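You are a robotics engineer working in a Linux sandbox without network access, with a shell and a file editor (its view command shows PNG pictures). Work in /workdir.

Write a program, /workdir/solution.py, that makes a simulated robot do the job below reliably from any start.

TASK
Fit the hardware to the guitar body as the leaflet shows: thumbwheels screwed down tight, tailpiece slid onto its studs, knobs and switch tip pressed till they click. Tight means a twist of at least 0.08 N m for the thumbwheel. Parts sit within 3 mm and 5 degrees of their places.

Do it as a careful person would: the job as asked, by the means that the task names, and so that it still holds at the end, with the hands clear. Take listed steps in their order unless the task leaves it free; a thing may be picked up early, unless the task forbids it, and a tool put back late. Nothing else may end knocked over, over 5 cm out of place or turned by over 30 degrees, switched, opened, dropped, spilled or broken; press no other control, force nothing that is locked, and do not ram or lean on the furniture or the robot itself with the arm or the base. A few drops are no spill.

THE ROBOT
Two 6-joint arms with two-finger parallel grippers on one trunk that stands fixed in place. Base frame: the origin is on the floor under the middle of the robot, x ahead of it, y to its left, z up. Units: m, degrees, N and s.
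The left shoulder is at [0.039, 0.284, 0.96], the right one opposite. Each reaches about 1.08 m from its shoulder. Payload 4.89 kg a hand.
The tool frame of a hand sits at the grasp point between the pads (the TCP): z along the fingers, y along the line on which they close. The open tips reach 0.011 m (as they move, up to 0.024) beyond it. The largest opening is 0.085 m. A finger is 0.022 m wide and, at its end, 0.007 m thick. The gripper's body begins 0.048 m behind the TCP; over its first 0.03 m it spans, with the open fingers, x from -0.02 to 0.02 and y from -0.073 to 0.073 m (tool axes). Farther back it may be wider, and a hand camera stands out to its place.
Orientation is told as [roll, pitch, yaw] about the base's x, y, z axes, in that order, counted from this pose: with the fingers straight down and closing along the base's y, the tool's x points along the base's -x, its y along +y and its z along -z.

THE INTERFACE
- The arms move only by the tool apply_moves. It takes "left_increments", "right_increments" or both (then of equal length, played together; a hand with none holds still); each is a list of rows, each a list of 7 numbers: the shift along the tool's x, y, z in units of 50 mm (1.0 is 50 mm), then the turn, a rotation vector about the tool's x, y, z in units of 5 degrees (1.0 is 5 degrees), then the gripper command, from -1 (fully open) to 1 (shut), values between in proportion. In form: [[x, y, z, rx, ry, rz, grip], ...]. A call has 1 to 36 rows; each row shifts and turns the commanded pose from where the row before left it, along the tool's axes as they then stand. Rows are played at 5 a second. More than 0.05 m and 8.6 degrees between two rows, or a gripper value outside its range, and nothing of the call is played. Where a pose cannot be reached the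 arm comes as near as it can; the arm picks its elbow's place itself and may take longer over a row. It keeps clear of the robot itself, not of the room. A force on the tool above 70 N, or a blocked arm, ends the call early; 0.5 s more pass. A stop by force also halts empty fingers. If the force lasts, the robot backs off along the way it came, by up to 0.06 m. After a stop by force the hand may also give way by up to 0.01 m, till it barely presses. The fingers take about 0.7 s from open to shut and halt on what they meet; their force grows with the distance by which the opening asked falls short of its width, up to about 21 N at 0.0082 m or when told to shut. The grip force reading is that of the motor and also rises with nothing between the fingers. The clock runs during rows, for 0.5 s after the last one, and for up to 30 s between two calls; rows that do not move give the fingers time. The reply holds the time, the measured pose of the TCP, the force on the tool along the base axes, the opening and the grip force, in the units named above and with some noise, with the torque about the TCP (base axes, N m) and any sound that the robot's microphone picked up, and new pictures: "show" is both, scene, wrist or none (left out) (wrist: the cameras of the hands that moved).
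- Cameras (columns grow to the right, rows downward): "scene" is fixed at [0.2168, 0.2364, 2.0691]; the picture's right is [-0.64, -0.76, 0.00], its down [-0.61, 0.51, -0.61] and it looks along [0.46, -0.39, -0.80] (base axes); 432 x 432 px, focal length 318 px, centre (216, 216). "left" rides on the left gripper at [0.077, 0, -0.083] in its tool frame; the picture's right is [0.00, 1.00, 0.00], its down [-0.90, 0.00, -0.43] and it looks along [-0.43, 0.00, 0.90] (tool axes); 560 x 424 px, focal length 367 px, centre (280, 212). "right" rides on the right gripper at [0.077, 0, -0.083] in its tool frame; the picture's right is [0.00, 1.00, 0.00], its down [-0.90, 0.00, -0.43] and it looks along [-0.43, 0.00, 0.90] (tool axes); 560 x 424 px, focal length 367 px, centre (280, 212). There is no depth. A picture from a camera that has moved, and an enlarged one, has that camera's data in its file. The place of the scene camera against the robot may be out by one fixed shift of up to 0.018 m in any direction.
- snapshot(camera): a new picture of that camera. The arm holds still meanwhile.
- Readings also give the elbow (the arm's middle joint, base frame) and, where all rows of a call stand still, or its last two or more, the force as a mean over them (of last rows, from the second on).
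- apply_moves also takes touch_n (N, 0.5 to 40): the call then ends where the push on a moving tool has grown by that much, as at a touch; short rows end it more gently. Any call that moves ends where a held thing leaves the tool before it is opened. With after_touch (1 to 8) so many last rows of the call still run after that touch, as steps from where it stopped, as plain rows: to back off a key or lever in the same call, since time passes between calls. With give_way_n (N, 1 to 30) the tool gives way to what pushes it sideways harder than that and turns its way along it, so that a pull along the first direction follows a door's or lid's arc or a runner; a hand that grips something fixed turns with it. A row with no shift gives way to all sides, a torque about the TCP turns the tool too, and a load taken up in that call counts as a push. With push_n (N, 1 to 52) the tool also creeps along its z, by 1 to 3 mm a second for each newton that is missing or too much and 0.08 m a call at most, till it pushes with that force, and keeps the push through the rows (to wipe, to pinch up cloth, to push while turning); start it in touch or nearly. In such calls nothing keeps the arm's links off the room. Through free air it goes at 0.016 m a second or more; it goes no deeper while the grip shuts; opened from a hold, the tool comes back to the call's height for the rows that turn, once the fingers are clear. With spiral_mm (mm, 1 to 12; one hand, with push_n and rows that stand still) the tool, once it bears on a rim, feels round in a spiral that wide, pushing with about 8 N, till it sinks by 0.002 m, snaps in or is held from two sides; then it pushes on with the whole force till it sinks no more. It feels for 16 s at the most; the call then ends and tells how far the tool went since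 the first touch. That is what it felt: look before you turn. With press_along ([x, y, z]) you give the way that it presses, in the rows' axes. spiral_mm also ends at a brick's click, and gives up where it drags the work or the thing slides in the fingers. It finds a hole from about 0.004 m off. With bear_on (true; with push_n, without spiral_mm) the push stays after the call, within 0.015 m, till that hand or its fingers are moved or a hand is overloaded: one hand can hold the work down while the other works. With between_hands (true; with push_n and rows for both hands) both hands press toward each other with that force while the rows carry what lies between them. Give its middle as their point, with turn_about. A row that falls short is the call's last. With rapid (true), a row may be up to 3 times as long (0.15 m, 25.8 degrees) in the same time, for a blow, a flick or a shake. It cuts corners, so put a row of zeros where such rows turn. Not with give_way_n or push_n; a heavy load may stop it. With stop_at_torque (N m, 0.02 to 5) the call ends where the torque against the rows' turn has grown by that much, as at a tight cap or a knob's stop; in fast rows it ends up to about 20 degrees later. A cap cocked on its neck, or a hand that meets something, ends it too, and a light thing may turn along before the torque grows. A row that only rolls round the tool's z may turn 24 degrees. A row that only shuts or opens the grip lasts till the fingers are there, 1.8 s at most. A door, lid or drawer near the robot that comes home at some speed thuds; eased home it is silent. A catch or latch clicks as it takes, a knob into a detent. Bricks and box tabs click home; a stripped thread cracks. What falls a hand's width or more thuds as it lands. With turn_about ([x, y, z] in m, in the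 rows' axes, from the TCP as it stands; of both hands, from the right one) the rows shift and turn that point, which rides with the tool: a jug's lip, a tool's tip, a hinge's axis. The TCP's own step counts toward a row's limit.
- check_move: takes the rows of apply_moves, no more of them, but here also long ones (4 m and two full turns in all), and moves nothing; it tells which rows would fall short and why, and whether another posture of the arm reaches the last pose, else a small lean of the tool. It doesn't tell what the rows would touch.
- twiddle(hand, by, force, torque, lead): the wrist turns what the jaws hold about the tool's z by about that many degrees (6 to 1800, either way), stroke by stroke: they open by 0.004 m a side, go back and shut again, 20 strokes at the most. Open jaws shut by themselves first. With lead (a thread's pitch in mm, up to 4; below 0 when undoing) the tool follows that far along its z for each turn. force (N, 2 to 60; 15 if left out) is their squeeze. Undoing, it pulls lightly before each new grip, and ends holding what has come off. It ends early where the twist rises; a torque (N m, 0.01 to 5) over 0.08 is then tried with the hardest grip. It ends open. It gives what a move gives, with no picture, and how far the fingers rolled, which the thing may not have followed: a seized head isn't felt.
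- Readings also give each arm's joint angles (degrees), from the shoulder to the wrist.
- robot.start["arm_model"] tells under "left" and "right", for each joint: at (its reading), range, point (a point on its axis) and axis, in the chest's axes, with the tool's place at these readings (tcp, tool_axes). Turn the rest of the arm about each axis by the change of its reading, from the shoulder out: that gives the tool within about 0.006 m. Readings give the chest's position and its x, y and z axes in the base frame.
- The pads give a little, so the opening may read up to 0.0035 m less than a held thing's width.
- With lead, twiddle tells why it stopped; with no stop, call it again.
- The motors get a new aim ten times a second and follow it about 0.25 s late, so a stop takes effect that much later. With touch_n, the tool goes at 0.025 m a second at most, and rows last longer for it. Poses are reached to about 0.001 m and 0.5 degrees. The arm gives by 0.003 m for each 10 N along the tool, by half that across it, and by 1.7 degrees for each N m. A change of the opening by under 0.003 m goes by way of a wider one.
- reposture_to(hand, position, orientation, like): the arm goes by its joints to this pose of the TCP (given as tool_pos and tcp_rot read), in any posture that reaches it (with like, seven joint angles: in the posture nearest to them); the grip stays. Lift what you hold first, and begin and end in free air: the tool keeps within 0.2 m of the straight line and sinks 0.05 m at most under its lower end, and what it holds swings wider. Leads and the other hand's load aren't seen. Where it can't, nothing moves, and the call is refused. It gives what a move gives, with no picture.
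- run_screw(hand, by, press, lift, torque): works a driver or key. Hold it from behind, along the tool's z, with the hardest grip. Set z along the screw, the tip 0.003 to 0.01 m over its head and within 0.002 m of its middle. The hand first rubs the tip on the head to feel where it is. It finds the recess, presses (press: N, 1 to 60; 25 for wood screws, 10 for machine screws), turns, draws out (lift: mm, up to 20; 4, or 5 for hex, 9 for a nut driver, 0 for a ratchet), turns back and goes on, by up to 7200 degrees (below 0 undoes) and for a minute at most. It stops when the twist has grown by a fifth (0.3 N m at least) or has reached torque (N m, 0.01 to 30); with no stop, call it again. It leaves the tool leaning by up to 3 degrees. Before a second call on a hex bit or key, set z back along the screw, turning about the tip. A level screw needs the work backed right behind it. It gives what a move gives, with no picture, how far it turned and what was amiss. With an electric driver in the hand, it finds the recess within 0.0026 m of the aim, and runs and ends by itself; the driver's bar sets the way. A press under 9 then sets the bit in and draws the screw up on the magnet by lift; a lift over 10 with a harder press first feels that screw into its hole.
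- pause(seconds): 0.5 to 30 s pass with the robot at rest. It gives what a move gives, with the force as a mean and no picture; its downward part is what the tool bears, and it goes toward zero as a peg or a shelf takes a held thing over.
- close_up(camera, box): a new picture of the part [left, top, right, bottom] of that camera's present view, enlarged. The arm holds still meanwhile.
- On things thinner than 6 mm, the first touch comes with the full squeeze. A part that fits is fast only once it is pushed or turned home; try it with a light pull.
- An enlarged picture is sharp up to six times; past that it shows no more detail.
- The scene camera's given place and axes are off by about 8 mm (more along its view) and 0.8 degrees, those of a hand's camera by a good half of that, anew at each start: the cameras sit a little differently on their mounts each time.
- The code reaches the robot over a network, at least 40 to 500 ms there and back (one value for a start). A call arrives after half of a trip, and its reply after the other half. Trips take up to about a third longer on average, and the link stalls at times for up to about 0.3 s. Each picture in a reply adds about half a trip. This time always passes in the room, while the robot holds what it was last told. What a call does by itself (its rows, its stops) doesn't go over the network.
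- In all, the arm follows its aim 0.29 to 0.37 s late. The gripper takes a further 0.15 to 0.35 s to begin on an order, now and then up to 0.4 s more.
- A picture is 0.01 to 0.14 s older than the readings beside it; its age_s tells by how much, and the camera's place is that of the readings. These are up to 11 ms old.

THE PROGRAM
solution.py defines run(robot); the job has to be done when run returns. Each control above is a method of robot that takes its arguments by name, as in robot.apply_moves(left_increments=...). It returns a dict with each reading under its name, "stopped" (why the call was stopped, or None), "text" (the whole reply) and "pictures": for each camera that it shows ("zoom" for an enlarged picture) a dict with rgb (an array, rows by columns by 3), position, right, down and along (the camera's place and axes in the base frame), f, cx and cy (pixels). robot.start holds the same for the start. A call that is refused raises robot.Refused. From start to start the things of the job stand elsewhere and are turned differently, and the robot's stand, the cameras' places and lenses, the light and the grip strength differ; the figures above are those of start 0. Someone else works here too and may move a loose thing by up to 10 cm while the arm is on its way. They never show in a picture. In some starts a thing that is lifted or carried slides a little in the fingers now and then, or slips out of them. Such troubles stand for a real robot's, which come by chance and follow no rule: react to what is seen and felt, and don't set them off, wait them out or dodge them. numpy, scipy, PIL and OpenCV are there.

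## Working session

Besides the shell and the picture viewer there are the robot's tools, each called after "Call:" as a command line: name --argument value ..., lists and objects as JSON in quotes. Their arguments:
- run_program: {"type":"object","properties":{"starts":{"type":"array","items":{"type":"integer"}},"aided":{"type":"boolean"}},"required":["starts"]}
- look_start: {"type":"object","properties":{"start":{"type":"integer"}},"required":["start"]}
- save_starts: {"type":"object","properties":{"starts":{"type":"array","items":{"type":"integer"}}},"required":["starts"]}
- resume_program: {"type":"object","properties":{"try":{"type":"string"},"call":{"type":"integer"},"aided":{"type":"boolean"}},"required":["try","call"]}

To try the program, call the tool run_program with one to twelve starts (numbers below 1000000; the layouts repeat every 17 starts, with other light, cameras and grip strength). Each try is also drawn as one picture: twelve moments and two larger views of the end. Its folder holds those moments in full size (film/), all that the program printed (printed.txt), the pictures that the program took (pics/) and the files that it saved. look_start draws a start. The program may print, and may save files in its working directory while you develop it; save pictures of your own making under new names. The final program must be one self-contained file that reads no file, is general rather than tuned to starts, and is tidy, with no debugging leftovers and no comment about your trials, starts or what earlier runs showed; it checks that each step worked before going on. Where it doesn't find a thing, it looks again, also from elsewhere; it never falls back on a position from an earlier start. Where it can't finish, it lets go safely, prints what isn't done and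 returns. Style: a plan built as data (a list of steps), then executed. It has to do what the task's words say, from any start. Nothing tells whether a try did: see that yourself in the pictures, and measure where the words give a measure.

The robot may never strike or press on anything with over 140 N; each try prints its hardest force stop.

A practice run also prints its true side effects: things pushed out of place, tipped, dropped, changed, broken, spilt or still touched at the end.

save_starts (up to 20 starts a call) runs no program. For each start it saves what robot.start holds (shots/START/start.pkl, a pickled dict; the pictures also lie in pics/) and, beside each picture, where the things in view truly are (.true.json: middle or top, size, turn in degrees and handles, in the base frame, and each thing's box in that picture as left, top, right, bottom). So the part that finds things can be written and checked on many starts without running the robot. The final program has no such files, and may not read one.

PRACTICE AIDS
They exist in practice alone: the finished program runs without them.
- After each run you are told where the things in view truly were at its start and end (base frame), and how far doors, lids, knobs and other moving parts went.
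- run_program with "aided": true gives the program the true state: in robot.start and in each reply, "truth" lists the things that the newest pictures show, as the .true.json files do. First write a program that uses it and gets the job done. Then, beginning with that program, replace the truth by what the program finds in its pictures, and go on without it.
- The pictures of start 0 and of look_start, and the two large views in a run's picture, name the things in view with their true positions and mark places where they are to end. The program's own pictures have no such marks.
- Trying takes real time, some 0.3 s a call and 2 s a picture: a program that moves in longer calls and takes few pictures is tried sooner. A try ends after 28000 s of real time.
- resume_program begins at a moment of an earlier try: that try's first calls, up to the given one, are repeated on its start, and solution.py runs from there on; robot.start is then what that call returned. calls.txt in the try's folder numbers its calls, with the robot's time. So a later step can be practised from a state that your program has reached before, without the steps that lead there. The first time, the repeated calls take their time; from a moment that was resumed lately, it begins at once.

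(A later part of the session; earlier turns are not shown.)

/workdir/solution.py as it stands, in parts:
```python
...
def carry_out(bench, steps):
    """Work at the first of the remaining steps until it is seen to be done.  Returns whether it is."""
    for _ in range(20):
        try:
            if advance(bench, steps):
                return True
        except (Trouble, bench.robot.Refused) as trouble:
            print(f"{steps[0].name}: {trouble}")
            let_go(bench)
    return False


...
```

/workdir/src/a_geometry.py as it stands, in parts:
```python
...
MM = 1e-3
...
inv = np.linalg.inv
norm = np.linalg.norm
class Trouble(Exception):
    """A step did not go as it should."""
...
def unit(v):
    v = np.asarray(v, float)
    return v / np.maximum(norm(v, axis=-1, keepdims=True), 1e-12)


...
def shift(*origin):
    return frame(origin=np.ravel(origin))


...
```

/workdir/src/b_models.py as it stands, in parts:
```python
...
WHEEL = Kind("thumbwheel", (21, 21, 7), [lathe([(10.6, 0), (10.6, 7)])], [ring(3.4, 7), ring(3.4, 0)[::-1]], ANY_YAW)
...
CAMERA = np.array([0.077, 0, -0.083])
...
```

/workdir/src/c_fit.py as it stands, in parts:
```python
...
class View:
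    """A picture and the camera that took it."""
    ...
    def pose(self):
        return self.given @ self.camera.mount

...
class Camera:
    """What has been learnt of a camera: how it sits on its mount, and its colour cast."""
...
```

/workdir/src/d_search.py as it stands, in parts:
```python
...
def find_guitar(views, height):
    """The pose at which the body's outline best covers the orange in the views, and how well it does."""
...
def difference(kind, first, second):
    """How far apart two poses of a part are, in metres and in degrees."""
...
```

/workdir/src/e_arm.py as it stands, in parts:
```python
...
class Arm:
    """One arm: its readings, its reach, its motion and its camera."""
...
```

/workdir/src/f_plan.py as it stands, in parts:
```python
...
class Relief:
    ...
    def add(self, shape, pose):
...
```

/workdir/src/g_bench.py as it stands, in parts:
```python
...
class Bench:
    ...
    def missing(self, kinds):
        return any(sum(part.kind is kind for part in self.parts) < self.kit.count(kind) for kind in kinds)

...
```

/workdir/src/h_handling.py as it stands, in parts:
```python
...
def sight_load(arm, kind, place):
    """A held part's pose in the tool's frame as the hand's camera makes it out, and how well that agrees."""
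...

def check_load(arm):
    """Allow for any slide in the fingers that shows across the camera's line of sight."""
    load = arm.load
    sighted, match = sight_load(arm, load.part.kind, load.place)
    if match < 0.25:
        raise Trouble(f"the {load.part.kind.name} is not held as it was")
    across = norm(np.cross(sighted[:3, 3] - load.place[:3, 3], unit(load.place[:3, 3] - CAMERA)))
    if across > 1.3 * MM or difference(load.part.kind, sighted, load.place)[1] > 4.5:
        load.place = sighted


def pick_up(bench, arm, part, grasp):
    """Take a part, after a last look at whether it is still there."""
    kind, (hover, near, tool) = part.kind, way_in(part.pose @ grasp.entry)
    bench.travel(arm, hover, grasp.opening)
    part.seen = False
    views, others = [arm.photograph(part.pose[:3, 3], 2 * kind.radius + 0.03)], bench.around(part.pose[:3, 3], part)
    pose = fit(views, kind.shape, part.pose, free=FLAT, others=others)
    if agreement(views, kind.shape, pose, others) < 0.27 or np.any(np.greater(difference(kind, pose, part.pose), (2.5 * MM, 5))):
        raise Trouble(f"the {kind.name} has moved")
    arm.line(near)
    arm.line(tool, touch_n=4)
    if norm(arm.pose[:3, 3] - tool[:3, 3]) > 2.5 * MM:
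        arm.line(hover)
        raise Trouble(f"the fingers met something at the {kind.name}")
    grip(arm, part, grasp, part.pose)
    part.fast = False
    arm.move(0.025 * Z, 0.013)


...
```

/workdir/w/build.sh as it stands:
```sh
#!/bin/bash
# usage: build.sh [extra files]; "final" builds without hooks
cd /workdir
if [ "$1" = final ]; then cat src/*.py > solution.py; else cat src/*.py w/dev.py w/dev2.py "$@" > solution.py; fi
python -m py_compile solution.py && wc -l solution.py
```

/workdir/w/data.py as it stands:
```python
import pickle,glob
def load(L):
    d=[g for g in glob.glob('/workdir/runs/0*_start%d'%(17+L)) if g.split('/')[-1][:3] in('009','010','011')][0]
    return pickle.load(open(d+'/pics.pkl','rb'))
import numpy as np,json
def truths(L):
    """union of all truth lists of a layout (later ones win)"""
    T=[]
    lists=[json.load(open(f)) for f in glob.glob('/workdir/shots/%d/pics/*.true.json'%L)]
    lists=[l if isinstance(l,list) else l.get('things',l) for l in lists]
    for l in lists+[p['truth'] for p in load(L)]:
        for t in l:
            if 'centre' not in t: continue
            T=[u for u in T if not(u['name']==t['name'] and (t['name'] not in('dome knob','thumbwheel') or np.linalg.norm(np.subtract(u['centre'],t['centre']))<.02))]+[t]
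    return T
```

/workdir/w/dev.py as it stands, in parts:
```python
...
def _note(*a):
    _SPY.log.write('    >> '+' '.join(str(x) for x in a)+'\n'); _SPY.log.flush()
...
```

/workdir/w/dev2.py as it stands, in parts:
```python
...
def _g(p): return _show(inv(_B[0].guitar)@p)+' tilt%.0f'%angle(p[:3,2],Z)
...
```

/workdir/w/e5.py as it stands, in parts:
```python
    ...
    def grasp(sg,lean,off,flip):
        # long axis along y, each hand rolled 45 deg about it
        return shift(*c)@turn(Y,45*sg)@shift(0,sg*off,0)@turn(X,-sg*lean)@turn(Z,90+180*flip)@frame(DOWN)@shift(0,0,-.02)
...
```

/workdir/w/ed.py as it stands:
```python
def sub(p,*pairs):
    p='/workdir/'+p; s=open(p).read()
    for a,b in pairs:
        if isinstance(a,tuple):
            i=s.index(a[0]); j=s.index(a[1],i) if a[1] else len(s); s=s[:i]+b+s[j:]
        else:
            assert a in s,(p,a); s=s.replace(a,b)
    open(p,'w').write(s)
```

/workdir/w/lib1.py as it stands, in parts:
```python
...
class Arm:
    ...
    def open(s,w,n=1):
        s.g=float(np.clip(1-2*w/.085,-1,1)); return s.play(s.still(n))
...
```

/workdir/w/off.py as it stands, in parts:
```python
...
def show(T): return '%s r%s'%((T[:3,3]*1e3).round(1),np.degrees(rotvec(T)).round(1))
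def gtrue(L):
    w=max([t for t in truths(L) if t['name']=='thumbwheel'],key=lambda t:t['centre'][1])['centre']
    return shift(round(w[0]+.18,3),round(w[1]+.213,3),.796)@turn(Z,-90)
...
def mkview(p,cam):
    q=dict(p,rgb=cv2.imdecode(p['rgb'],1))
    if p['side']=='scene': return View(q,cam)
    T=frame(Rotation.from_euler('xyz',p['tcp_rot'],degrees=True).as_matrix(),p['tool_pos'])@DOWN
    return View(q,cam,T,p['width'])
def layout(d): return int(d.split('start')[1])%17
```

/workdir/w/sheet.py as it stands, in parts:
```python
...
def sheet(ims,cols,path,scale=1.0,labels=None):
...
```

View /workdir/w/a.png

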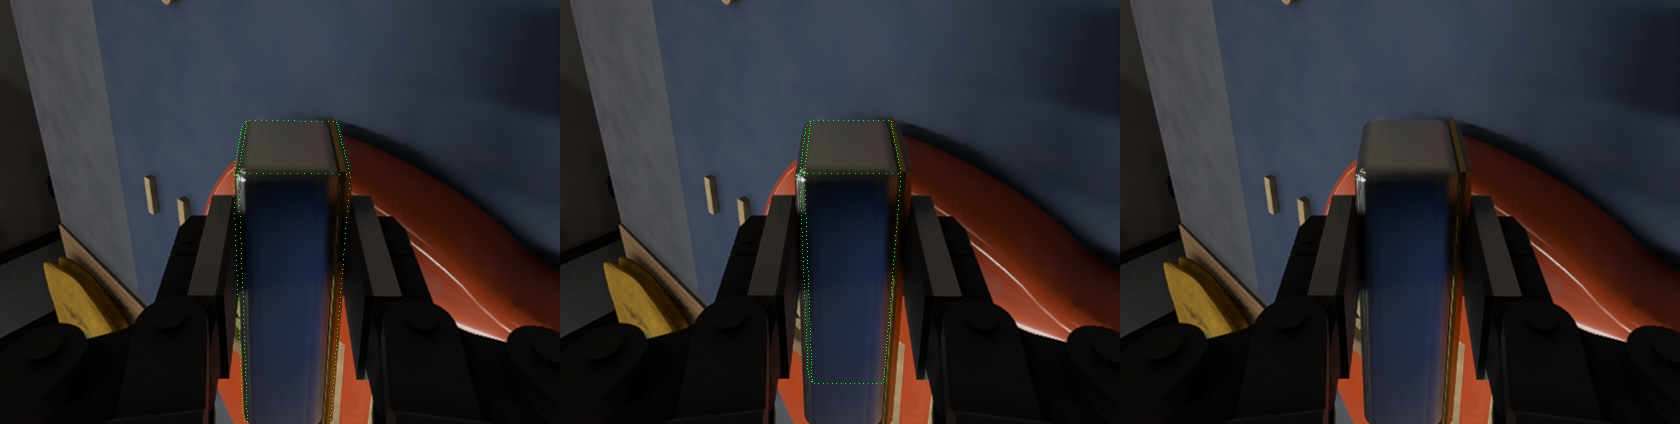

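```bash
cd /workdir; ls runs | tr '\n' ' '; python - <<'E'
import glob,re,numpy as np
for f in sorted(glob.glob('runs/01[2-7]*/spy.txt')):
    L=[l.strip() for l in open(f) if '>>' in l]
    for i,l in enumerate(L):
        m=re.search(r'sight (.*?) \[(.*?)\] \[(.*?)\] a(.*)',l)
        if m:
            d=np.array(m[2].split(),float); r=np.array(m[3].split(),float)
            if np.linalg.norm(d)>2.9 or abs(r[1])>3: print(f[5:16],m[1],d,r[1],m[4],'|',' '.join(x[3:60].strip() for x in L[i+1:i+2]))
E
```

```text
002_start1 003_start0 004_start0 005_start6 006_start9 007_start9 008_start9 009_start17 009_start18 009_start19 009_start20 010_start21 010_start22 010_start23 010_start24 010_start25 010_start26 010_start27 011_start28 011_start29 011_start30 011_start31 011_start32 011_start33 012_start6 013_start6 014_start0 014_start1 014_start3 014_start6 015_start34 015_start35 015_start36 015_start38 015_start39 015_start41 015_start43 015_start45 015_start46 015_start48 015_start49 015_start50 016_start34 016_start35 016_start36 016_start41 016_start45 016_start46 017_start63 014_start0/ thumbwheel [-2.7 -0.   0.2] 4.6 0.65 | sight thumbwheel [-3.   0.  -0.1] [-0.  3. -0.] a0.90
014_start0/ thumbwheel [-3.   0.  -0.1] 3.0 0.90 | descend [-0.8  0.4  0. ]
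014_start0/ thumbwheel [-4.7  0.  -1.5] -0.6 0.88 | sight thumbwheel [-1.3  0.   7.9] [-0.  -3.8 -0. ] a0.8
014_start0/ thumbwheel [-1.3  0.   7.9] -3.8 0.87 | descend [0.1 0.5 4.8]
014_start1/ bridge [ 1.4 -0.  -3.1] 0.8 0.41 | descend [ 0.1 -0.2  0. ]
014_start1/ tailpiece [ 1.  0. -3.] 3.1 0.40 | TROUBLE the tailpiece has turned in the fingers
014_start3/ bridge [ 1.3  0.  -2.6] 1.3 0.54 | descend [0.6 0.3 0. ]
014_start3/ knob [ 2.4  0.  -3.2] 1.9 0.55 | sight knob [-0.7 -0.   0.6] [ 0. -0.  0.] a0.73
016_start36 pickup [-3.2  0.   7.7] 1.7 0.53 | TROUBLE the left hand did not get to the pickup
016_start36 pickup [-3.9 -0.   7.2] 1.5 0.53 | TROUBLE the left hand did not get to the pickup
016_start36 pickup [-3.5  0.   6.7] 1.5 0.53 | sight pickup [3.5 0.  3.6] [-0.  -0.9  0. ] a0.60
016_start36 pickup [3.5 0.  3.6] -0.9 0.60 | descend [ 0.4 -0.1  0. ]
016_start41 switch tip [-1.3  0.  -3.8] -0.0 0.74 | descend [0.1 0.5 3.7]
016_start46 pickup [-3.4 -0.   9.5] 2.5 0.57 | sight pickup [ 4.1 -0.   3.2] [ 0.  -0.7  0. ] a0.51
016_start46 pickup [ 4.1 -0.   3.2] -0.7 0.51 | descend [ 0.8 -0.3  0.5]
017_start63 pickup [-3.9 -0.  10.1] 2.6 0.54 | TROUBLE the right hand did not get to the pickup
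017_start63 pickup [-1.7 -0.   4.1] 0.8 0.60 | sight pickup [1.2 0.  2.8] [-0.  -1.2  0. ] a0.62
017_start63 pickup [1.2 0.  2.8] -1.2 0.62 | descend [ 0.6  0.6 -0.5]
```

```bash
cd /workdir; python - <<'E'
import sys; sys.path.insert(0,'w')
from ed import sub
sub('src/h_handling.py',(('def check_load(arm):','def pick_up'),'''def check_load(arm):
    """Allow for any slide in the fingers.  Along the camera's line of sight it takes a close match to tell one."""
    load = arm.load
    sighted, match = sight_load(arm, load.part.kind, load.place)
    if match < 0.25:
        raise Trouble(f"the {load.part.kind.name} is not held as it was")
    slide, sight = sighted[:3, 3] - load.place[:3, 3], unit(load.place[:3, 3] - CAMERA)
    if norm(np.cross(slide, sight)) > 1.3 * MM or difference(load.part.kind, sighted, load.place)[1] > 4.5:
        load.place = sighted if match > 0.7 else shift(-(slide @ sight) * sight) @ sighted


'''))
E
cat > w/drop.py <<'E'


# ---- experiment: let each part fall once in mid-carry, go on past failed steps
_DROPPED=set(); _STEP=[None]
_play=Arm.play
def _dplay(arm,poses,openings=None,**o):
    who=_sys._getframe(1)
    if arm.load and who.f_code.co_name=='travel' and who.f_back.f_code.co_name=='carry' and _STEP[0] not in _DROPPED and len(poses)>4:
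        _DROPPED.add(_STEP[0]); rng=np.random.default_rng(int(abs(arm.pose[:3,3]).sum()*1e7))
        if rng.random()<(0.4 if arm.load.part.kind is WHEEL else 0.9):
            k=rng.integers(2,len(poses)); ps=list(poses[:k])+list(poses[k:k+3]); w=arm.load.grasp.width+0.008
            _play(arm,ps,[0]*k+[w]*(len(ps)-k)); _note('LETFALL',arm.load.part.kind.name,_g(arm.pose@arm.load.place)); _play(arm,[arm.pose]*3,[w]*3)
            _play(arm,[shift(0.02*Z)@arm.pose],[w]); return _play(arm,[arm.pose],[0])
    return _play(arm,poses,openings,**o)
Arm.play=_dplay
_co=carry_out
def carry_out(b,steps):
    _STEP[0]=steps[0].name
    if not _co(b,steps):
        print('FAILED',steps[0].name); b.kit.remove(steps[0].kind) if b.missing([steps[0].kind]) else None
    return True
E
w/build.sh w/drop.py
```

```text
1896 solution.py
```

```bash
cd /workdir; sed -i 's/for _ in range(20):/for _ in range(9):/' solution.py; grep -c 'range(9)' solution.py
```

```text
1
```

Call:
run_program --starts '[19,21,23]'

```text
start 19: the program ran to its end; ended at 18606 s after 5831 calls; force stops 0; side effects: gb tip on the floor; picture: runs/018_start19/film.png
truly, at the start (base frame, m): cream pickup middle [0.802, 0.366, 0.767], turned -78.0 degrees; black pickup middle [0.69, 0.452, 0.767], turned -4.0 degrees; silver pickup middle [0.653, 0.284, 0.762], turned 161.0 degrees; saddle bridge middle [0.786, -0.27, 0.761], turned 180.0 degrees; tailpiece middle [0.98, -0.25, 0.761], turned 7.0 degrees; thumbwheel middle [0.705, -0.205, 0.765], turned -90.0 degrees; thumbwheel middle [0.705, -0.275, 0.765], turned -90.0 degrees; dome knob middle [0.653, -0.344, 0.749], turned -93.0 degrees; dome knob middle [0.676, -0.08, 0.763], turned -148.0 degrees; switch tip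 middle [0.687, 0.093, 0.763], turned -120.0 degrees; guitar body middle [0.885, 0.065, 0.786], turned -90.0 degrees; blue kit board middle [0.855, 0.06, 0.753], turned -90.0 degrees
truly, at the end (base frame, m): cream pickup middle [0.886, -0.039, 0.795], turned 90.0 degrees; black pickup middle [0.886, 0.008, 0.795], turned 90.0 degrees; silver pickup middle [0.69, 0.104, 0.767], turned -1.0 degrees; saddle bridge middle [0.885, 0.118, 0.814], turned 90.0 degrees; tailpiece middle [0.885, 0.168, 0.804], turned -90.0 degrees; thumbwheel middle [0.849, 0.118, 0.804], turned -23.0 degrees; thumbwheel middle [0.923, 0.118, 0.804], turned -36.0 degrees; dome knob middle [0.788, 0.2, 0.809], turned 3.0 degrees; dome knob middle [0.781, 0.135, 0.809], turned -128.0 degrees; switch tip middle [0.326, 0.066, 0.006], turned -178.0 degrees
near thumbwheel: the thumbwheel slipped out
near thumbwheel: the thumbwheel is not where it was
tailpiece: the tailpiece slipped out
tailpiece: the tailpiece is not where it was
silver pickup: the pickup slipped out
silver pickup: the pickup is not where it was
silver pickup: a pickup was not found
silver pickup: a pickup was not found
silver pickup: a pickup was not found
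silver pickup: a pickup was not found
silver pickup: a pickup was not found
silver pickup: a pickup was not found
silver pickup: a pickup was not found
FAILED silver pickup
black pickup: the pickup slipped out
black pickup: the pickup is not where it was
black pickup: a pickup was not found
cream pickup: the pickup slipped out
cream pickup: the pickup slipped out
switch tip: a switch tip was not found
switch tip: a switch tip was not found
switch tip: a switch tip was not found
switch tip: a switch tip was not found
switch tip: a switch tip was not found
switch tip: a switch tip was not found
switch tip: a switch tip was not found
switch tip: a switch tip was not found
switch tip: a switch tip was not found
FAILED switch tip
first knob: the knob slipped out
first knob: the knob is not where it was
second knob: the knob slipped out
second knob: the knob is not where it was
second knob: the knob slipped out
second knob: the knob is not where it was
All the hardware is fitted.
real 25341 cpu 6653 sim 18605.5 pics 2627

start 21: the program ran to its end; ended at 16 s after 5 calls; force stops 0; side effects: none; picture: runs/018_start21/film.png
truly, at the start (base frame, m): cream pickup middle [0.807, 0.26, 0.767], turned 87.0 degrees; black pickup middle [0.782, 0.374, 0.753], turned 92.0 degrees; silver pickup middle [0.685, 0.216, 0.767], turned -153.0 degrees; saddle bridge middle [0.809, -0.323, 0.761], turned 52.0 degrees; tailpiece middle [0.651, -0.31, 0.749], turned -20.0 degrees; thumbwheel middle [0.705, -0.305, 0.765], turned -90.0 degrees; thumbwheel middle [0.705, -0.375, 0.765], turned -90.0 degrees; dome knob middle [0.676, -0.21, 0.763], turned 6.0 degrees; dome knob middle [0.959, -0.395, 0.763], turned -105.0 degrees; switch tip middle [0.652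, -0.404, 0.749], turned 131.0 degrees; blue kit board middle [0.855, -0.04, 0.753], turned -90.0 degrees
truly, at the end (base frame, m): cream pickup middle [0.807, 0.26, 0.767], turned 87.0 degrees; black pickup middle [0.782, 0.374, 0.753], turned 92.0 degrees; silver pickup middle [0.685, 0.216, 0.767], turned -153.0 degrees; saddle bridge middle [0.809, -0.323, 0.761], turned 52.0 degrees; tailpiece middle [0.651, -0.31, 0.749], turned -20.0 degrees; thumbwheel middle [0.705, -0.375, 0.765], turned -90.0 degrees; dome knob middle [0.676, -0.21, 0.763], turned 6.0 degrees; switch tip middle [0.652, -0.404, 0.749], turned 131.0 degrees
the left hand did not get there (None)
Not done: near thumbwheel, far thumbwheel, bridge, tailpiece, silver pickup, black pickup, cream pickup, switch tip, first knob, second knob
real 17 cpu 2 sim 15.5 pics 1

start 23: the program ran to its end; ended at 2940 s after 1144 calls; force stops 0; side effects: none; picture: runs/018_start23/film.png
truly, at the start (base frame, m): cream pickup middle [0.633, 0.199, 0.767], turned 28.0 degrees; black pickup middle [0.661, 0.495, 0.753], turned -112.0 degrees; silver pickup middle [0.778, 0.422, 0.767], turned -152.0 degrees; saddle bridge middle [0.84, -0.178, 0.761], turned -89.0 degrees; tailpiece middle [0.759, -0.328, 0.761], turned 178.0 degrees; thumbwheel middle [0.655, -0.205, 0.765], turned -90.0 degrees; thumbwheel middle [0.655, -0.275, 0.765], turned -90.0 degrees; dome knob middle [0.645, -0.161, 0.763], turned 57.0 degrees; dome knob middle [0.655, -0.015, 0.763], turned 88.0 degrees; switch tip middle [0.819, -0.323, 0.763], turned -70.0 degrees; guitar body middle [0.835, 0.065, 0.786], turned -90.0 degrees; blue kit board middle [0.805, 0.06, 0.753], turned -90.0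 degrees
truly, at the end (base frame, m): cream pickup middle [0.633, 0.199, 0.767], turned 28.0 degrees; black pickup middle [0.837, 0.008, 0.795], turned -90.0 degrees; silver pickup middle [0.838, 0.053, 0.801], turned -90.0 degrees; saddle bridge middle [0.836, 0.118, 0.814], turned -89.0 degrees; tailpiece middle [0.836, 0.167, 0.804], turned -90.0 degrees; thumbwheel middle [0.8, 0.117, 0.804], turned -44.0 degrees; thumbwheel middle [0.874, 0.117, 0.804], turned -29.0 degrees; dome knob middle [0.738, 0.199, 0.809], turned 126.0 degrees; switch tip middle [0.927, -0.06, 0.812], turned -115.0 degrees
bridge: the bridge slipped out
tailpiece: the tailpiece slipped out
tailpiece: the tailpiece is not where it was
silver pickup: the pickup slipped out
FAILED silver pickup
black pickup: the pickup slipped out
black pickup: the pickup is not where it was
FAILED cream pickup
switch tip: the switch tip slipped out
switch tip: the switch tip is not where it was
switch tip: a switch tip was not found
first knob: the knob slipped out
first knob: the knob is not where it was
second knob: the knob slipped out
second knob: the knob is not where it was
All the hardware is fitted.
real 4188 cpu 679 sim 2939.6 pics 381
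```

```bash
cd /workdir; w/build.sh; cat runs/018_start21/spy.txt | cut -c1-250; grep -n '>>' runs/018_start23/spy.txt | grep -v 'state\|  best\|sites\|agreement' | cut -c1-150 | sed -n '/silver pickup/,/=== switch tip/p' | head -120
```

```text
1875 solution.py
#1 3.1 _dplay<travel<park l n11 [ 479.   500.9 1029.1] [-0.1, 0.2, -0.1] F[-0.5, 0.4, -0.3] T[0.01, 0.02, 0.03] w85.2  | 
#2 5.7 _dplay<travel<park r n8 [ 481.7 -499.8 1029.9] [0.2, 0.0, 0.3] F[-0.4, -0.3, 0.4] T[0.0, 0.01, 0.01] w85.1  | 
#3 None run<run<<module> snapshot scene pic0
    >> find_guitar [305. 425. 800.] r[  -0.   -0. -140.] 0.05
#4 11.6 _dplay<travel<look l n24 [ 283.   491.8 1043.6] [-30.4, 1.7, 68.9] F[0.1, 0.6, -0.6] T[-0.05, 0.01, 0.01] w85.2  | left hand out of reach, approached as far as the arm can: row 13 (row 13: the arm would meet the robot's body; short by 0.005 m
#5 15.5 _dplay<travel<park l n14 [ 479.3  499.8 1029.6] [0.1, 0.3, -0.1] F[-0.3, 0.2, 0.1] T[0.01, 0.02, 0.0] w85.2  | 
535:    >> ===== silver pickup
537:    >> PICK pickup left [-414.2  -57.1  -28.7] r[  0.   -0.  118.3] tilt0 cost 0.8 cant 0 lean 0 open 7 tip [0. 0. 6.]
547:    >> LETFALL pickup [-46.1   1.7  29.1] r[   0.5    0.2 -179.7] tilt0
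551:    >> TROUBLE the pickup slipped out
552:    >> ===== silver pickup
568:    >> MAKE_OUT [-47.   0.  -2.] ('pickup', '[-48.1  -0.1   4. ] r[  54.1   -0.  -171.6] tilt35', 'bright 0.09 sd 0.25 warm 0.98')
569:    >> REVIEW pickup [-48.1  -0.1   4. ] r[  54.1   -0.  -171.6] tilt35 fast False
575:    >> NUDGE [-28.1  -0.1   4. ] r[  54.1   -0.  -171.6] tilt35
576:    >> ===== silver pickup
597:    >> MAKE_OUT [-28.  -0.   4.] ('pickup', '[-45.1   0.7   4.1] r[  76.6   -0.3 -162.8] tilt50', 'bright 0.07 sd 0.15 warm 0.97')
598:    >> REVIEW pickup [-45.1   0.7   4.1] r[  76.6   -0.3 -162.8] tilt50 fast False
604:    >> NUDGE [-43.1   8.5   4.1] r[  76.6   -0.3 -162.8] tilt50
605:    >> ===== silver pickup
614:    >> REVIEW pickup [-45.3   0.9   3.7] r[  76.2   -0.8 -162.6] tilt50 fast False
620:    >> NUDGE [-43.2   8.7   3.7] r[  76.2   -0.8 -162.6] tilt50
621:    >> ===== silver pickup
630:    >> REVIEW pickup [-45.2   1.1   3.6] r[  76.    -0.8 -162.6] tilt50 fast False
636:    >> NUDGE [-43.1   8.8   3.6] r[  76.    -0.8 -162.6] tilt50
637:    >> ===== silver pickup
646:    >> REVIEW pickup [-45.2   1.7   3.9] r[  76.3   -0.7 -162.5] tilt50 fast False
652:    >> NUDGE [-43.1   9.5   3.9] r[  76.3   -0.7 -162.5] tilt50
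653:    >> ===== silver pickup
662:    >> REVIEW pickup [-44.9   1.6   3.8] r[  76.5   -0.7 -162.4] tilt50 fast False
668:    >> NUDGE [-42.9   9.4   3.8] r[  76.5   -0.7 -162.4] tilt50
669:    >> ===== silver pickup
678:    >> REVIEW pickup [-45.    2.    4.1] r[  76.2   -0.8 -162.5] tilt50 fast False
684:    >> NUDGE [-43.    9.7   4.1] r[  76.2   -0.8 -162.5] tilt50
685:    >> ===== silver pickup
694:    >> REVIEW pickup [-44.8   1.9   3.8] r[  76.2   -0.7 -162.6] tilt50 fast False
700:    >> NUDGE [-42.7   9.7   3.8] r[  76.2   -0.7 -162.6] tilt50
701:    >> ===== black pickup
703:    >> PICK pickup left [-487.4 -174.   -43.8] r[ -0.   -0.  158.4] tilt0 cost 0.7 cant 0 lean 0 open 7 tip [0. 0. 3.]
713:    >> TROUBLE the pickup slipped out
714:    >> ===== black pickup
730:    >> MAKE_OUT [-328. -165.  -30.] None
731:    >> review TROUBLE the pickup is not where it was
732:    >> TROUBLE the pickup is not where it was
733:    >> ===== black pickup
771:    >> MAKE_OUT [-40.   0.  -4.] ('pickup', '[-44.7   1.8   4.4] r[ -0.1 -50.9   0.2] tilt51', 'bright 0.01 sd 0.15 warm 1.12')
781:    >> MAKE_OUT [-454. -174.  -46.] ('pickup', '[-459.3 -170.6  -33.2] r[-32.6  -6.2 155.9] tilt24', 'bright -0.66 sd 0.23 warm 0.27')
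782:    >> PICK pickup left [-459.3 -170.6  -33.2] r[-32.6  -6.2 155.9] tilt24 cost 2.4 cant 0 lean 24 open 7 tip [ 0. 14. 12.]
793:    >>   sight pickup [0.3 0.  0.2] [0.  0.7 0. ] a0.67
797:    >>   descend [ 0.9 -0.1  0. ]
800:    >> ===== black pickup
809:    >> REVIEW pickup [ 0.2  0.9 -1.8] r[   0.    -0.  -179.6] tilt0 fast False
810:    >> ===== cream pickup
817:    >> NUDGE [-42.6   9.5   4.4] r[ -0.1 -50.9   0.2] tilt51
818:    >> ===== cream pickup
827:    >> REVIEW pickup [-45.6   2.2   3.9] r[ -0.  -45.1   0.1] tilt45 fast False
833:    >> NUDGE [-43.5   9.9   3.9] r[ -0.  -45.1   0.1] tilt45
834:    >> ===== cream pickup
843:    >> REVIEW pickup [-45.5   2.1   4.2] r[ -0.3 -45.5   0.4] tilt46 fast False
849:    >> NUDGE [-43.4   9.8   4.2] r[ -0.3 -45.5   0.4] tilt46
850:    >> ===== cream pickup
859:    >> REVIEW pickup [-45.6   2.    4.4] r[ -0.3 -45.    0.3] tilt45 fast False
865:    >> NUDGE [-43.5   9.7   4.4] r[ -0.3 -45.    0.3] tilt45
866:    >> ===== cream pickup
875:    >> REVIEW pickup [-45.7   1.9   3.8] r[ -0.3 -44.7   0.3] tilt45 fast False
881:    >> NUDGE [-43.6   9.6   3.8] r[ -0.3 -44.7   0.3] tilt45
882:    >> ===== cream pickup
891:    >> REVIEW pickup [-45.5   2.    4.2] r[ -0.  -45.5   0.2] tilt45 fast False
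897:    >> NUDGE [-43.4   9.7   4.2] r[ -0.  -45.5   0.2] tilt45
898:    >> ===== cream pickup
907:    >> REVIEW pickup [-45.3   2.2   4.2] r[ -0.3 -45.3   0.4] tilt45 fast False
913:    >> NUDGE [-43.2   9.9   4.2] r[ -0.3 -45.3   0.4] tilt45
914:    >> ===== cream pickup
923:    >> REVIEW pickup [-45.3   2.2   4.3] r[ -0.1 -45.5   0.3] tilt45 fast False
929:    >> NUDGE [-43.3   9.9   4.3] r[ -0.1 -45.5   0.3] tilt45
930:    >> ===== cream pickup
939:    >> REVIEW pickup [-45.6   1.8   4.1] r[ -0.1 -45.1   0.1] tilt45 fast False
945:    >> NUDGE [-43.5   9.5   4.1] r[ -0.1 -45.1   0.1] tilt45
946:    >> ===== switch tip
```

```bash
cd /workdir/w; cat > t2.py <<'E'
from off import *
ims=[];L=[]
for d in ['018_start21','018_start19','018_start23','017_start63','016_start34','016_start35','016_start36','016_start41']:
    p=pickle.load(open('/workdir/runs/%s/pics.pkl'%d,'rb'))[0]; v=mkview(p,Camera()); ims.append(v.rgb); L.append(d+' %.2f'%find_guitar([v],.8)[1])
sheet(ims,4,'a.png',1,L)
E
python t2.py; ls ../shots | tr '\n' ' '
```

```text
0 1 10 11 12 13 14 15 16 2 3 4 5 6 7 8 9 
```

View /workdir/w/a.png

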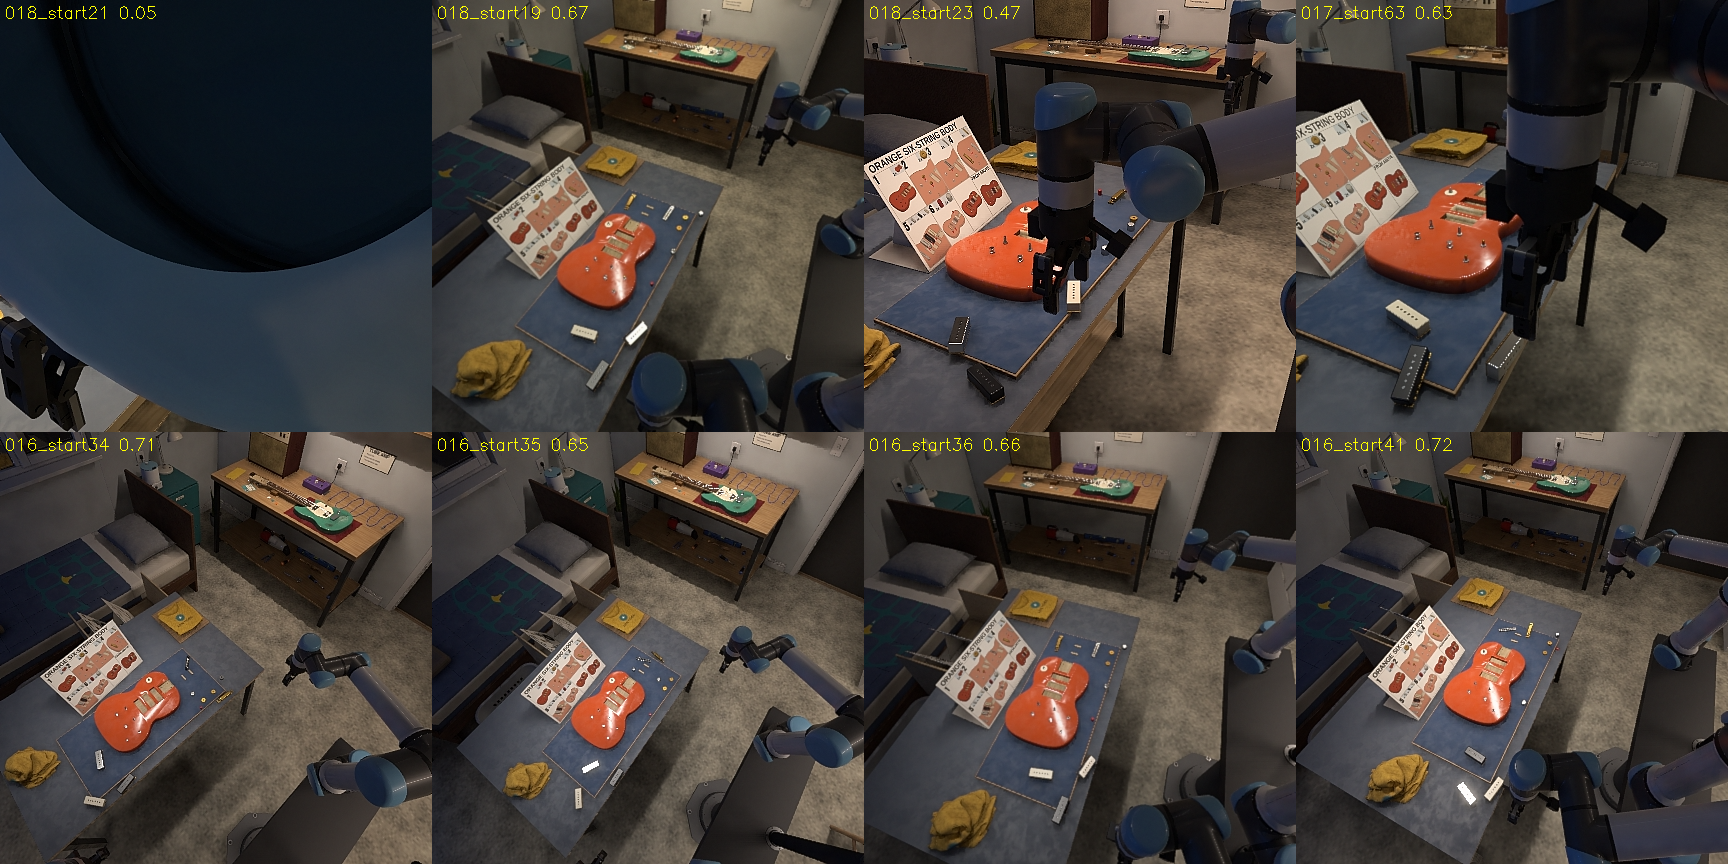

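```bash
cd /workdir/w; cat > t3.py <<'E'
from off import *
ims=[];L=[]
for s in range(17):
    st=pickle.load(open('/workdir/shots/%d/start.pkl'%s,'rb')); p=st['pictures']['scene']; v=View(p,Camera()); g,sc=find_guitar([v],.8)
    print(s,np.round(p['position'],2),np.round(p['along'],2),round(p['f']),'score %.2f'%sc,show(inv(gtrue(s))@g),np.round(gtrue(s)[:2,3],3))
    ims.append(v.rgb); L.append(s)
sheet(ims,6,'a.png',.62,L)
for d in sorted(os.listdir('/workdir/runs')):
    if d[:3] in('016','017','018'):
        import json
        f=sorted(glob.glob('/workdir/runs/%s/pics/*scene*.json'%d))
        if f: print(d,layout(d),np.round(json.load(open(f[0]))['position'],2))
E
python t3.py
```

```text
0 [0.22 0.24 2.07] [ 0.46 -0.39 -0.8 ] 318 score 0.63 [-32. -20.   4.] r[ 0.  0. -0.] [0.94 0.01]
1 [0.39 0.45 1.98] [ 0.32 -0.5  -0.8 ] 279 score 0.66 [-12. -10.   4.] r[ 0.  0. -0.] [ 0.89 -0.09]
2 [0.48 0.53 1.93] [ 0.28 -0.54 -0.8 ] 283 score 0.72 [-22. -15.   4.] r[ 0.  0. -0.] [0.89 0.01]
3 [0.45 0.44 2.11] [ 0.28 -0.47 -0.84] 282 score 0.62 [-22. -10.   4.] r[ 0.  0. -0.] [0.83 0.01]
4 [-0.35  1.62  1.62] [ 0.51 -0.8  -0.32] 594 score 0.61 [-97. -65.   4.] r[0. 0. 6.] [ 0.89 -0.09]
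5 [0.3  0.4  2.14] [ 0.32 -0.39 -0.86] 256 score 0.53 [ -2. -20.   4.] r[ 0.  0. -0.] [0.83 0.06]
6 [0.   0.5  2.23] [ 0.45 -0.47 -0.76] 375 score 0.32 [-97.  45.   4.] r[  0.   0. 164.] [0.83 0.01]
7 [-0.22 -2.26  1.76] [ 0.6   0.65 -0.47] 300 score 0.78 [158. -50.   4.] r[ 0.  0. -2.] [0.83 0.01]
8 [0.37 0.37 2.16] [ 0.28 -0.41 -0.87] 255 score 0.55 [  8. -25.   4.] r[ 0.  0. -4.] [ 0.83 -0.04]
9 [0.34 1.12 1.26] [ 0.3  -0.89 -0.34] 590 score 0.71 [-67. -25.   4.] r[ 0.  0. -0.] [ 0.83 -0.09]
10 [-0.52 -2.29  2.24] [ 0.65  0.5  -0.57] 400 score 0.70 [103. -25.   4.] r[ 0.  0. -0.] [ 0.89 -0.09]
11 [0.53 0.8  1.28] [ 0.18 -0.85 -0.5 ] 419 score 0.77 [-37. -20.   4.] r[ 0.  0. -0.] [ 0.89 -0.09]
12 [0.05 0.59 1.28] [ 0.72 -0.55 -0.43] 384 score 0.76 [-22. -40.   4.] r[ 0.  0. -0.] [0.83 0.01]
13 [-0.51  1.57  1.94] [ 0.55 -0.72 -0.42] 594 score 0.75 [ -7. -30.   4.] r[ 0.  0. -0.] [ 0.83 -0.04]
14 [ 0.08 -2.03  2.21] [ 0.5   0.47 -0.72] 322 score 0.66 [38.  0.  4.] r[ 0.  0. -2.] [ 0.89 -0.04]
15 [0.17 0.93 1.35] [ 0.48 -0.79 -0.38] 526 score 0.80 [-37. -30.   4.] r[ 0.  0. -0.] [ 0.89 -0.14]
16 [0.05 0.99 1.35] [ 0.54 -0.75 -0.38] 501 score 0.65 [-12. -45.   4.] r[0. 0. 6.] [0.89 0.01]
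016_start34 0 [0.29 0.16 2.19]
016_start35 1 [0.44 0.19 2.26]
016_start36 2 [0.57 0.61 1.89]
016_start41 7 [0.43 0.66 1.93]
016_start45 11 [0.57 1.18 1.32]
016_start46 12 [0.18 0.61 2.24]
017_start63 12 [0.39 0.81 1.28]
018_start19 2 [0.44 0.61 1.78]
018_start21 4 [0.31 0.62 1.27]
018_start23 6 [0.15 1.06 1.5 ]
```

View /workdir/w/a.png

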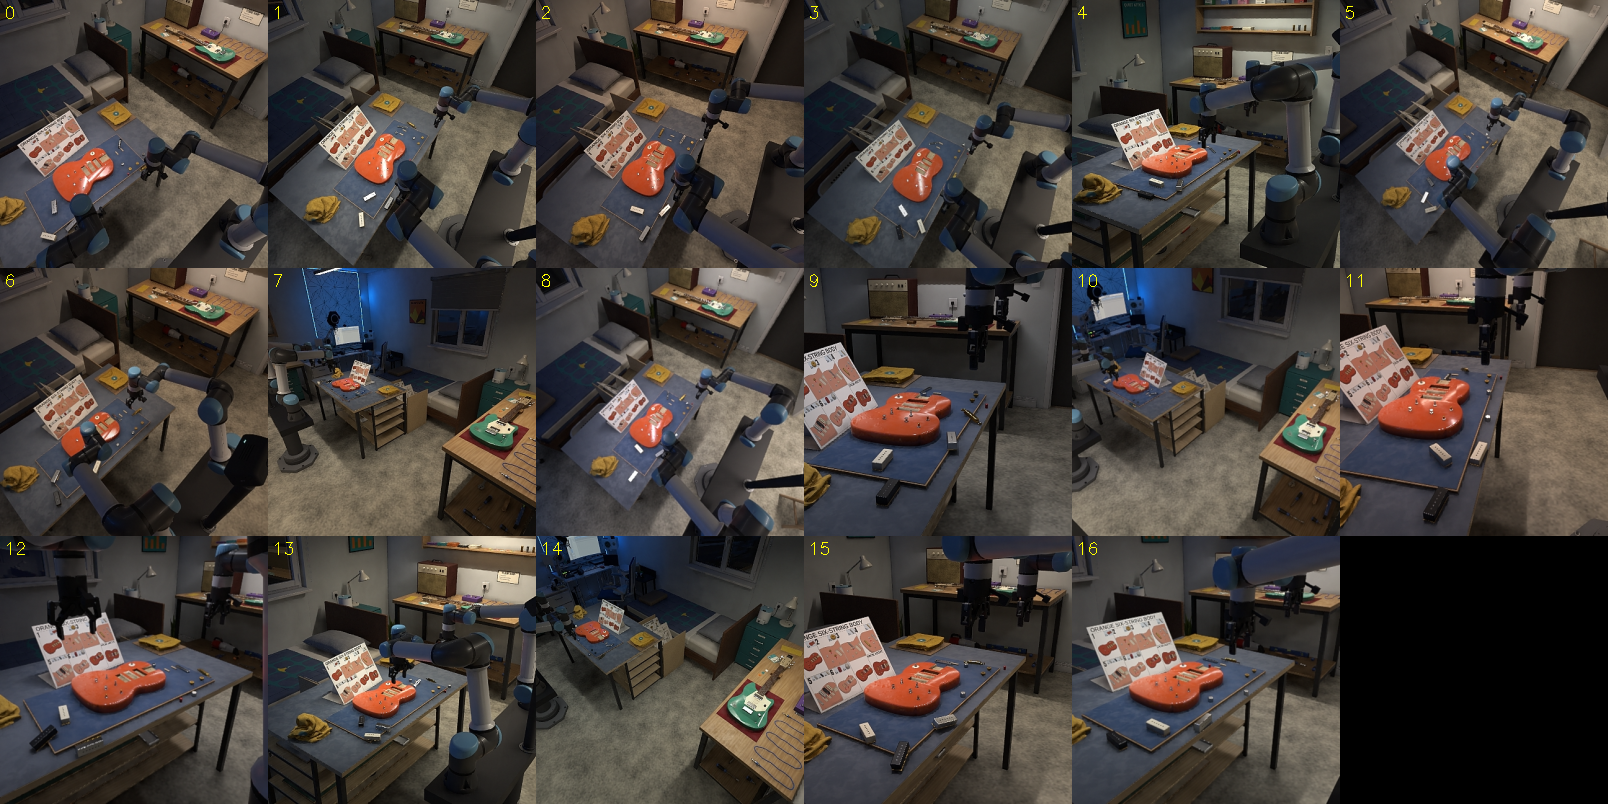

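```bash
cd /workdir; f=runs/018_start19/spy.txt; grep -n '>>' $f | grep -v 'state\|  best\|agreement\|sight' | awk '/===== silver/{c++} c>=1 && c<=5' | cut -c1-420 | awk '/MAKE_OUT.*None/{n++; s=s" "$4$5$6$7; next} {if(n){print "   None x" n, substr(s,1,700); n=0; s=""} print}' | head -40
```

```text
651:    >> ===== silver pickup
653:    >> PICK pickup right [-278.6 -250.1  -41. ] r[ 62.1 -73.6  62.1] tilt90 cost 1.7 cant 0 lean 0 open 7 tip [  5. -20.   0.]
664:    >> LETFALL pickup [ -22.9 -137.1   55.7] r[  7.5 -48.4   3.2] tilt49
668:    >> TROUBLE the pickup slipped out
669:    >> ===== silver pickup
   None x1  [-22.-137.16.]
687:    >> review TROUBLE the pickup is not where it was
688:    >> TROUBLE the pickup is not where it was
689:    >> ===== silver pickup
716:    >> sites [[[-96.0, -194.0], [-114.0, -2.0], [-570.0, 96.0], [-136.0, -18.0], [-174.0, 2.0], [548.0, -36.0], [-140.0, 26.0], [270.0, -100.0], [-240.0, -230.0], [-518.0, 108.0]], [[-654.0, 112.0], [-252.0, -214.0], [-594.0, 64.0], [-552.0, 134.0], [-228.0, -254.0], [552.0, -22.0], [-54.0, -200.0], [-126.0, -106.0], [-324.0, -238.0], [-192.0, -98.0], [22.0, 40.0], [-142.0, -192.0], [-180.0, -154.0], [-646.0, -58
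   None x1  [-96.-194.-32.]
751:    >> MAKE_OUT [-114.   -2.   31.] ('bridge', '[-110.5    0.5   16. ] r[ 0. -0.  0.] tilt0', 'bright 0.28 sd 0.40 warm 0.43')
   None x2  [-570.96.-46.]None [-136.-18.10.]None
781:    >> MAKE_OUT [-174.    2.   10.] ('tailpiece', '[-159.8    0.1    8.3] r[-0.   0.  -0.1] tilt0', 'bright -0.36 sd 0.27 warm 1.23')
   None x26  [548.-36.-46.]None [-140.26.10.]None [270.-100.-32.] [-240.-230.-46.]None [-518.108.-46.]None [-654.112.-46.]None [-252.-214.-32.]None [-594.64.-46.]None [-552.134.-46.]None [-228.-254.-46.]None [552.-22.-46.]None [-54.-200.-32.] [-126.-106.10.]None [-324.-238.-46.]None [-192.-98.10.]None [22.40.10.]None [-142.-192.-32.]None [-180.-154.-32.]None [-646.-58.-46.]None [-486.74.-46.]None [-174.-22.10.]None [-44.-108.-32.] [50.-132.-32.] [-102.14.10.]None [196.90.-32.]None [-100.-42.10.]None
1084:    >> TROUBLE a pickup was not found
1085:    >> ===== silver pickup
1112:    >> sites [[[-86.0, -212.0], [-20.0, 22.0], [110.0, 38.0], [-270.0, -44.0], [-22.0, -4.0], [-130.0, -186.0], [-94.0, -178.0], [72.0, -6.0], [-226.0, -134.0], [-570.0, 36.0], [-62.0, -176.0], [-488.0, 50.0], [-6.0, 58.0], [-522.0, 28.0], [52.0, -62.0], [-460.0, 94.0], [138.0, 58.0], [112.0, -216.0], [184.0, -214.0], [82.0, -214.0], [136.0, -216.0]], [[-124.0, -104.0], [-190.0, -94.0], [-56.0, -188.0], [-198.0,
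   None x46  [-86.-212.-32.] [-20.22.10.]None [110.38.10.]None [-270.-44.-32.]None [-22.-4.10.]None [-130.-186.-32.]None [-94.-178.-32.] [72.-6.10.]None [-226.-134.10.]None [-570.36.-46.]None [-62.-176.-32.] [-488.50.-46.]None [-6.58.10.]None [-522.28.-46.]None [52.-62.10.] [-460.94.-46.]None [138.58.10.]None [112.-216.-46.] [184.-214.-32.] [82.-214.-14.] [136.-216.-46.] [-124.-104.10.]None [-190.-94.10.]None [-56.-188.-32.] [-198.-150.-32.]None [24.36.10.]None [-88.-214.-32.] [-52.-210.-32.] [154.-36.-32.]None [76.26.10.]None [-86.14.10.]None [-22.-20.10.]None [70.-16.10.] [-22.26.10.]None [-274.-10.-32.]None [100.-220.-46.] [282.-176.-24.] [-274.-28.-32.]None [-138.-210.-32.]None [-6.60.10.]None [152.
1727:    >> TROUBLE a pickup was not found
1728:    >> ===== silver pickup
1756:    >> sites [[[-276.0, 4.0], [-640.0, 86.0], [-622.0, 46.0], [-378.0, -88.0], [6.0, -120.0], [-96.0, -198.0], [8.0, -84.0], [-460.0, 92.0], [-212.0, -142.0], [-138.0, -180.0], [-68.0, -200.0], [-32.0, -212.0], [-62.0, -174.0], [20.0, -60.0], [-490.0, 48.0], [72.0, 0.0], [-100.0, -74.0], [120.0, -108.0], [-104.0, 6.0], [-122.0, 0.0], [-524.0, 26.0], [62.0, -214.0]], [[-54.0, -186.0], [-126.0, -108.0], [-190.0, -
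   None x47  [-276.4.-32.]None [-640.86.-46.]None [-622.46.-46.]None [-378.-88.-32.]None [6.-120.10.] [-96.-198.-32.] [8.-84.10.] [-460.92.-46.]None [-212.-142.10.]None [-138.-180.-32.]None [-68.-200.-32.] [-32.-212.-32.] [-62.-174.-32.] [20.-60.10.] [-490.48.-46.]None [72.0.10.]None [-100.-74.10.]None [120.-108.-32.] [-104.6.31.]None [-122.0.10.]None [-524.26.-46.]None [62.-214.-32.] [-54.-186.-32.] [-126.-108.10.]None [-190.-100.10.]None [-50.-212.-32.] [2.-120.-32.] [-200.-150.-32.]None [-136.-184.-32.]None [-140.-212.-32.]None [-274.-14.-32.]None [-274.30.-32.]None [-384.-54.-32.]None [70.-10.10.] [-462.132.-46.]None [24.28.10.]None [154.-32.-32.]None [8.-66.10.] [-100.-180.-32.]None [-650.64.-46.]N
2331:    >> TROUBLE a pickup was not found
```

```bash
cd /workdir; f=runs/018_start19/spy.txt; sed -n 717,735p $f | cut -c1-170; grep 'calibrate True' $f; grep -n -B4 'MAKE_OUT \[ -86. -212\|MAKE_OUT \[ -96. -198' $f | cut -c1-170 | head -20;  ls -la runs/018_start19/ | head -20
```

```text
#539 1555.5 _dplay<travel<park r n21 [ 481.7 -497.4 1027.9] [-0.1, -0.1, 0.0] F[0.2, -0.3, -0.4] T[0.0, 0.02, 0.01] w85.3  | 
#540 1559.0 _dplay<travel<look l n13 [703.9 150.2 848. ] [-27.5, 5.5, -16.2] F[0.0, 0.5, -0.4] T[0.01, -0.02, -0.01] w85.0  | 
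#541 None look<make_out<survey close_up left pic168
#542 1562.3 _dplay<travel<look l n10 [683.5  56.5 851.7] [29.9, 9.2, -16.2] F[-0.1, -0.3, 0.3] T[0.02, 0.01, 0.02] w85.0  | 
#543 None look<make_out<survey close_up left pic169
#544 1568.4 _dplay<travel<look l n19 [720.4  99.2 857.3] [-14.4, -4.5, -134.3] F[-0.1, -0.4, -0.1] T[0.0, 0.02, 0.01] w85.0  | 
#545 None look<make_out<survey close_up left pic170
    >>   best pickup 3 [ -96.  -195.1  -28.7] r[ 0.7 -2.1 88.8] tilt2 e41 m0.10 a0.39
    >>   best bridge 3 [ -93.4 -211.7  -34. ] r[ 73.8 -75.3  67.5] tilt97 e28 m0.42 a0.37
    >>   best tailpiece 3 [-105.4 -186.   -26.5] r[-115.3  118.3   19. ] tilt161 e-14 m16.89 a0.18
#546 1584.8 _dplay<travel<look l n13 [697.7  52.2 849.6] [-31.5, -2.1, 176.8] F[-0.1, -0.5, 0.2] T[-0.04, -0.01, -0.01] w85.0  | 
#547 None look<make_out<survey close_up left pic171
#548 1592.6 _dplay<travel<look l n33 [613.6 100.3 825.9] [50.4, -12.8, -69.8] F[-0.1, 0.1, -0.4] T[-0.05, 0.01, 0.01] w85.0  | 
#549 None look<make_out<survey close_up left pic172
    >>   best pickup 5 [ -95.8 -194.9  -29. ] r[ 1.1 -1.9 89. ] tilt2 e36 m0.09 a0.38
    >>   best bridge 5 [ -92.3 -181.3  -25.2] r[-91.2  93.6  50.5] tilt123 e14 m0.63 a0.32
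    >>   best tailpiece 5 [ -86.3 -178.1  -26.8] r[-25.5  27.6  85.6] tilt34 e-13 m15.89 a0.18
#550 1621.3 _dplay<travel<look l n9 [654.5 177.4 821. ] [10.5, -50.5, -76.7] F[0.0, -0.3, -0.2] T[-0.01, 0.01, -0.01] w85.0  | 
#551 None look<make_out<survey close_up left pic173
    >> calibrate True [884.9   8.  796. ] r[ -0.   -0.  -90.2] ['[2.9 0.1 1.8] r[-0.2  0.2  0.4]', '[-1.6  0.2 -0.6] r[ 0.  -0.2  0.3]']
1133-#803 None look<make_out<survey close_up left pic291
1134-    >>   best pickup 7 [ -95.8 -195.1  -29.3] r[ 1.2 -1.7 88.8] tilt2 e35 m0.14 a0.38
1135-    >>   best bridge 7 [ -98.3 -183.3  -24.2] r[ 87.2 -88.9  53.9] tilt116 e3 m2.43 a0.24
1136-    >>   best tailpiece 7 [-108.6 -210.9  -33.7] r[-91.7 -96.9 -57.2] tilt123 e-13 m14.86 a0.18
1137:    >> MAKE_OUT [ -86. -212.  -32.] None
--
1827-#1232 None look<make_out<survey close_up left pic494
1828-    >>   best pickup 7 [ -95.9 -195.1  -29.3] r[ 1.2 -1.6 88.9] tilt2 e33 m0.12 a0.37
1829-    >>   best bridge 7 [ -92.5 -181.6  -25.5] r[-91.1  94.9  50.9] tilt123 e11 m0.81 a0.30
1830-    >>   best tailpiece 7 [ -99.6 -211.7  -29.7] r[-95.  -96.3 -49.2] tilt127 e-4 m10.51 a0.21
1831:    >> MAKE_OUT [ -96. -198.  -32.] None
total 633848
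drwxr-xr-x  4 agent agent      4096 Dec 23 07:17 .
drwxr-xr-x 54 agent agent      4096 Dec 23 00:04 ..
-rw-r--r--  1 agent agent    145315 Jan  1  1970 calls.txt
drwxr-xr-x  2 agent agent      4096 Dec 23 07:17 film
-rw-r--r--  1 agent agent   1218325 Jan  1  1970 film.png
drwxr-xr-x  2 agent agent    176128 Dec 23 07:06 pics
-rw-r--r--  1 agent agent 646526567 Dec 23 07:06 pics.pkl
-rw-r--r--  1 agent agent      1407 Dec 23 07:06 printed.txt
-rw-r--r--  1 agent agent     93663 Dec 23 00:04 solution.py
-rw-r--r--  1 agent agent    833267 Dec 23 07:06 spy.txt
-rw-r--r--  1 agent agent     28093 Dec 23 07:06 state.pkl
```

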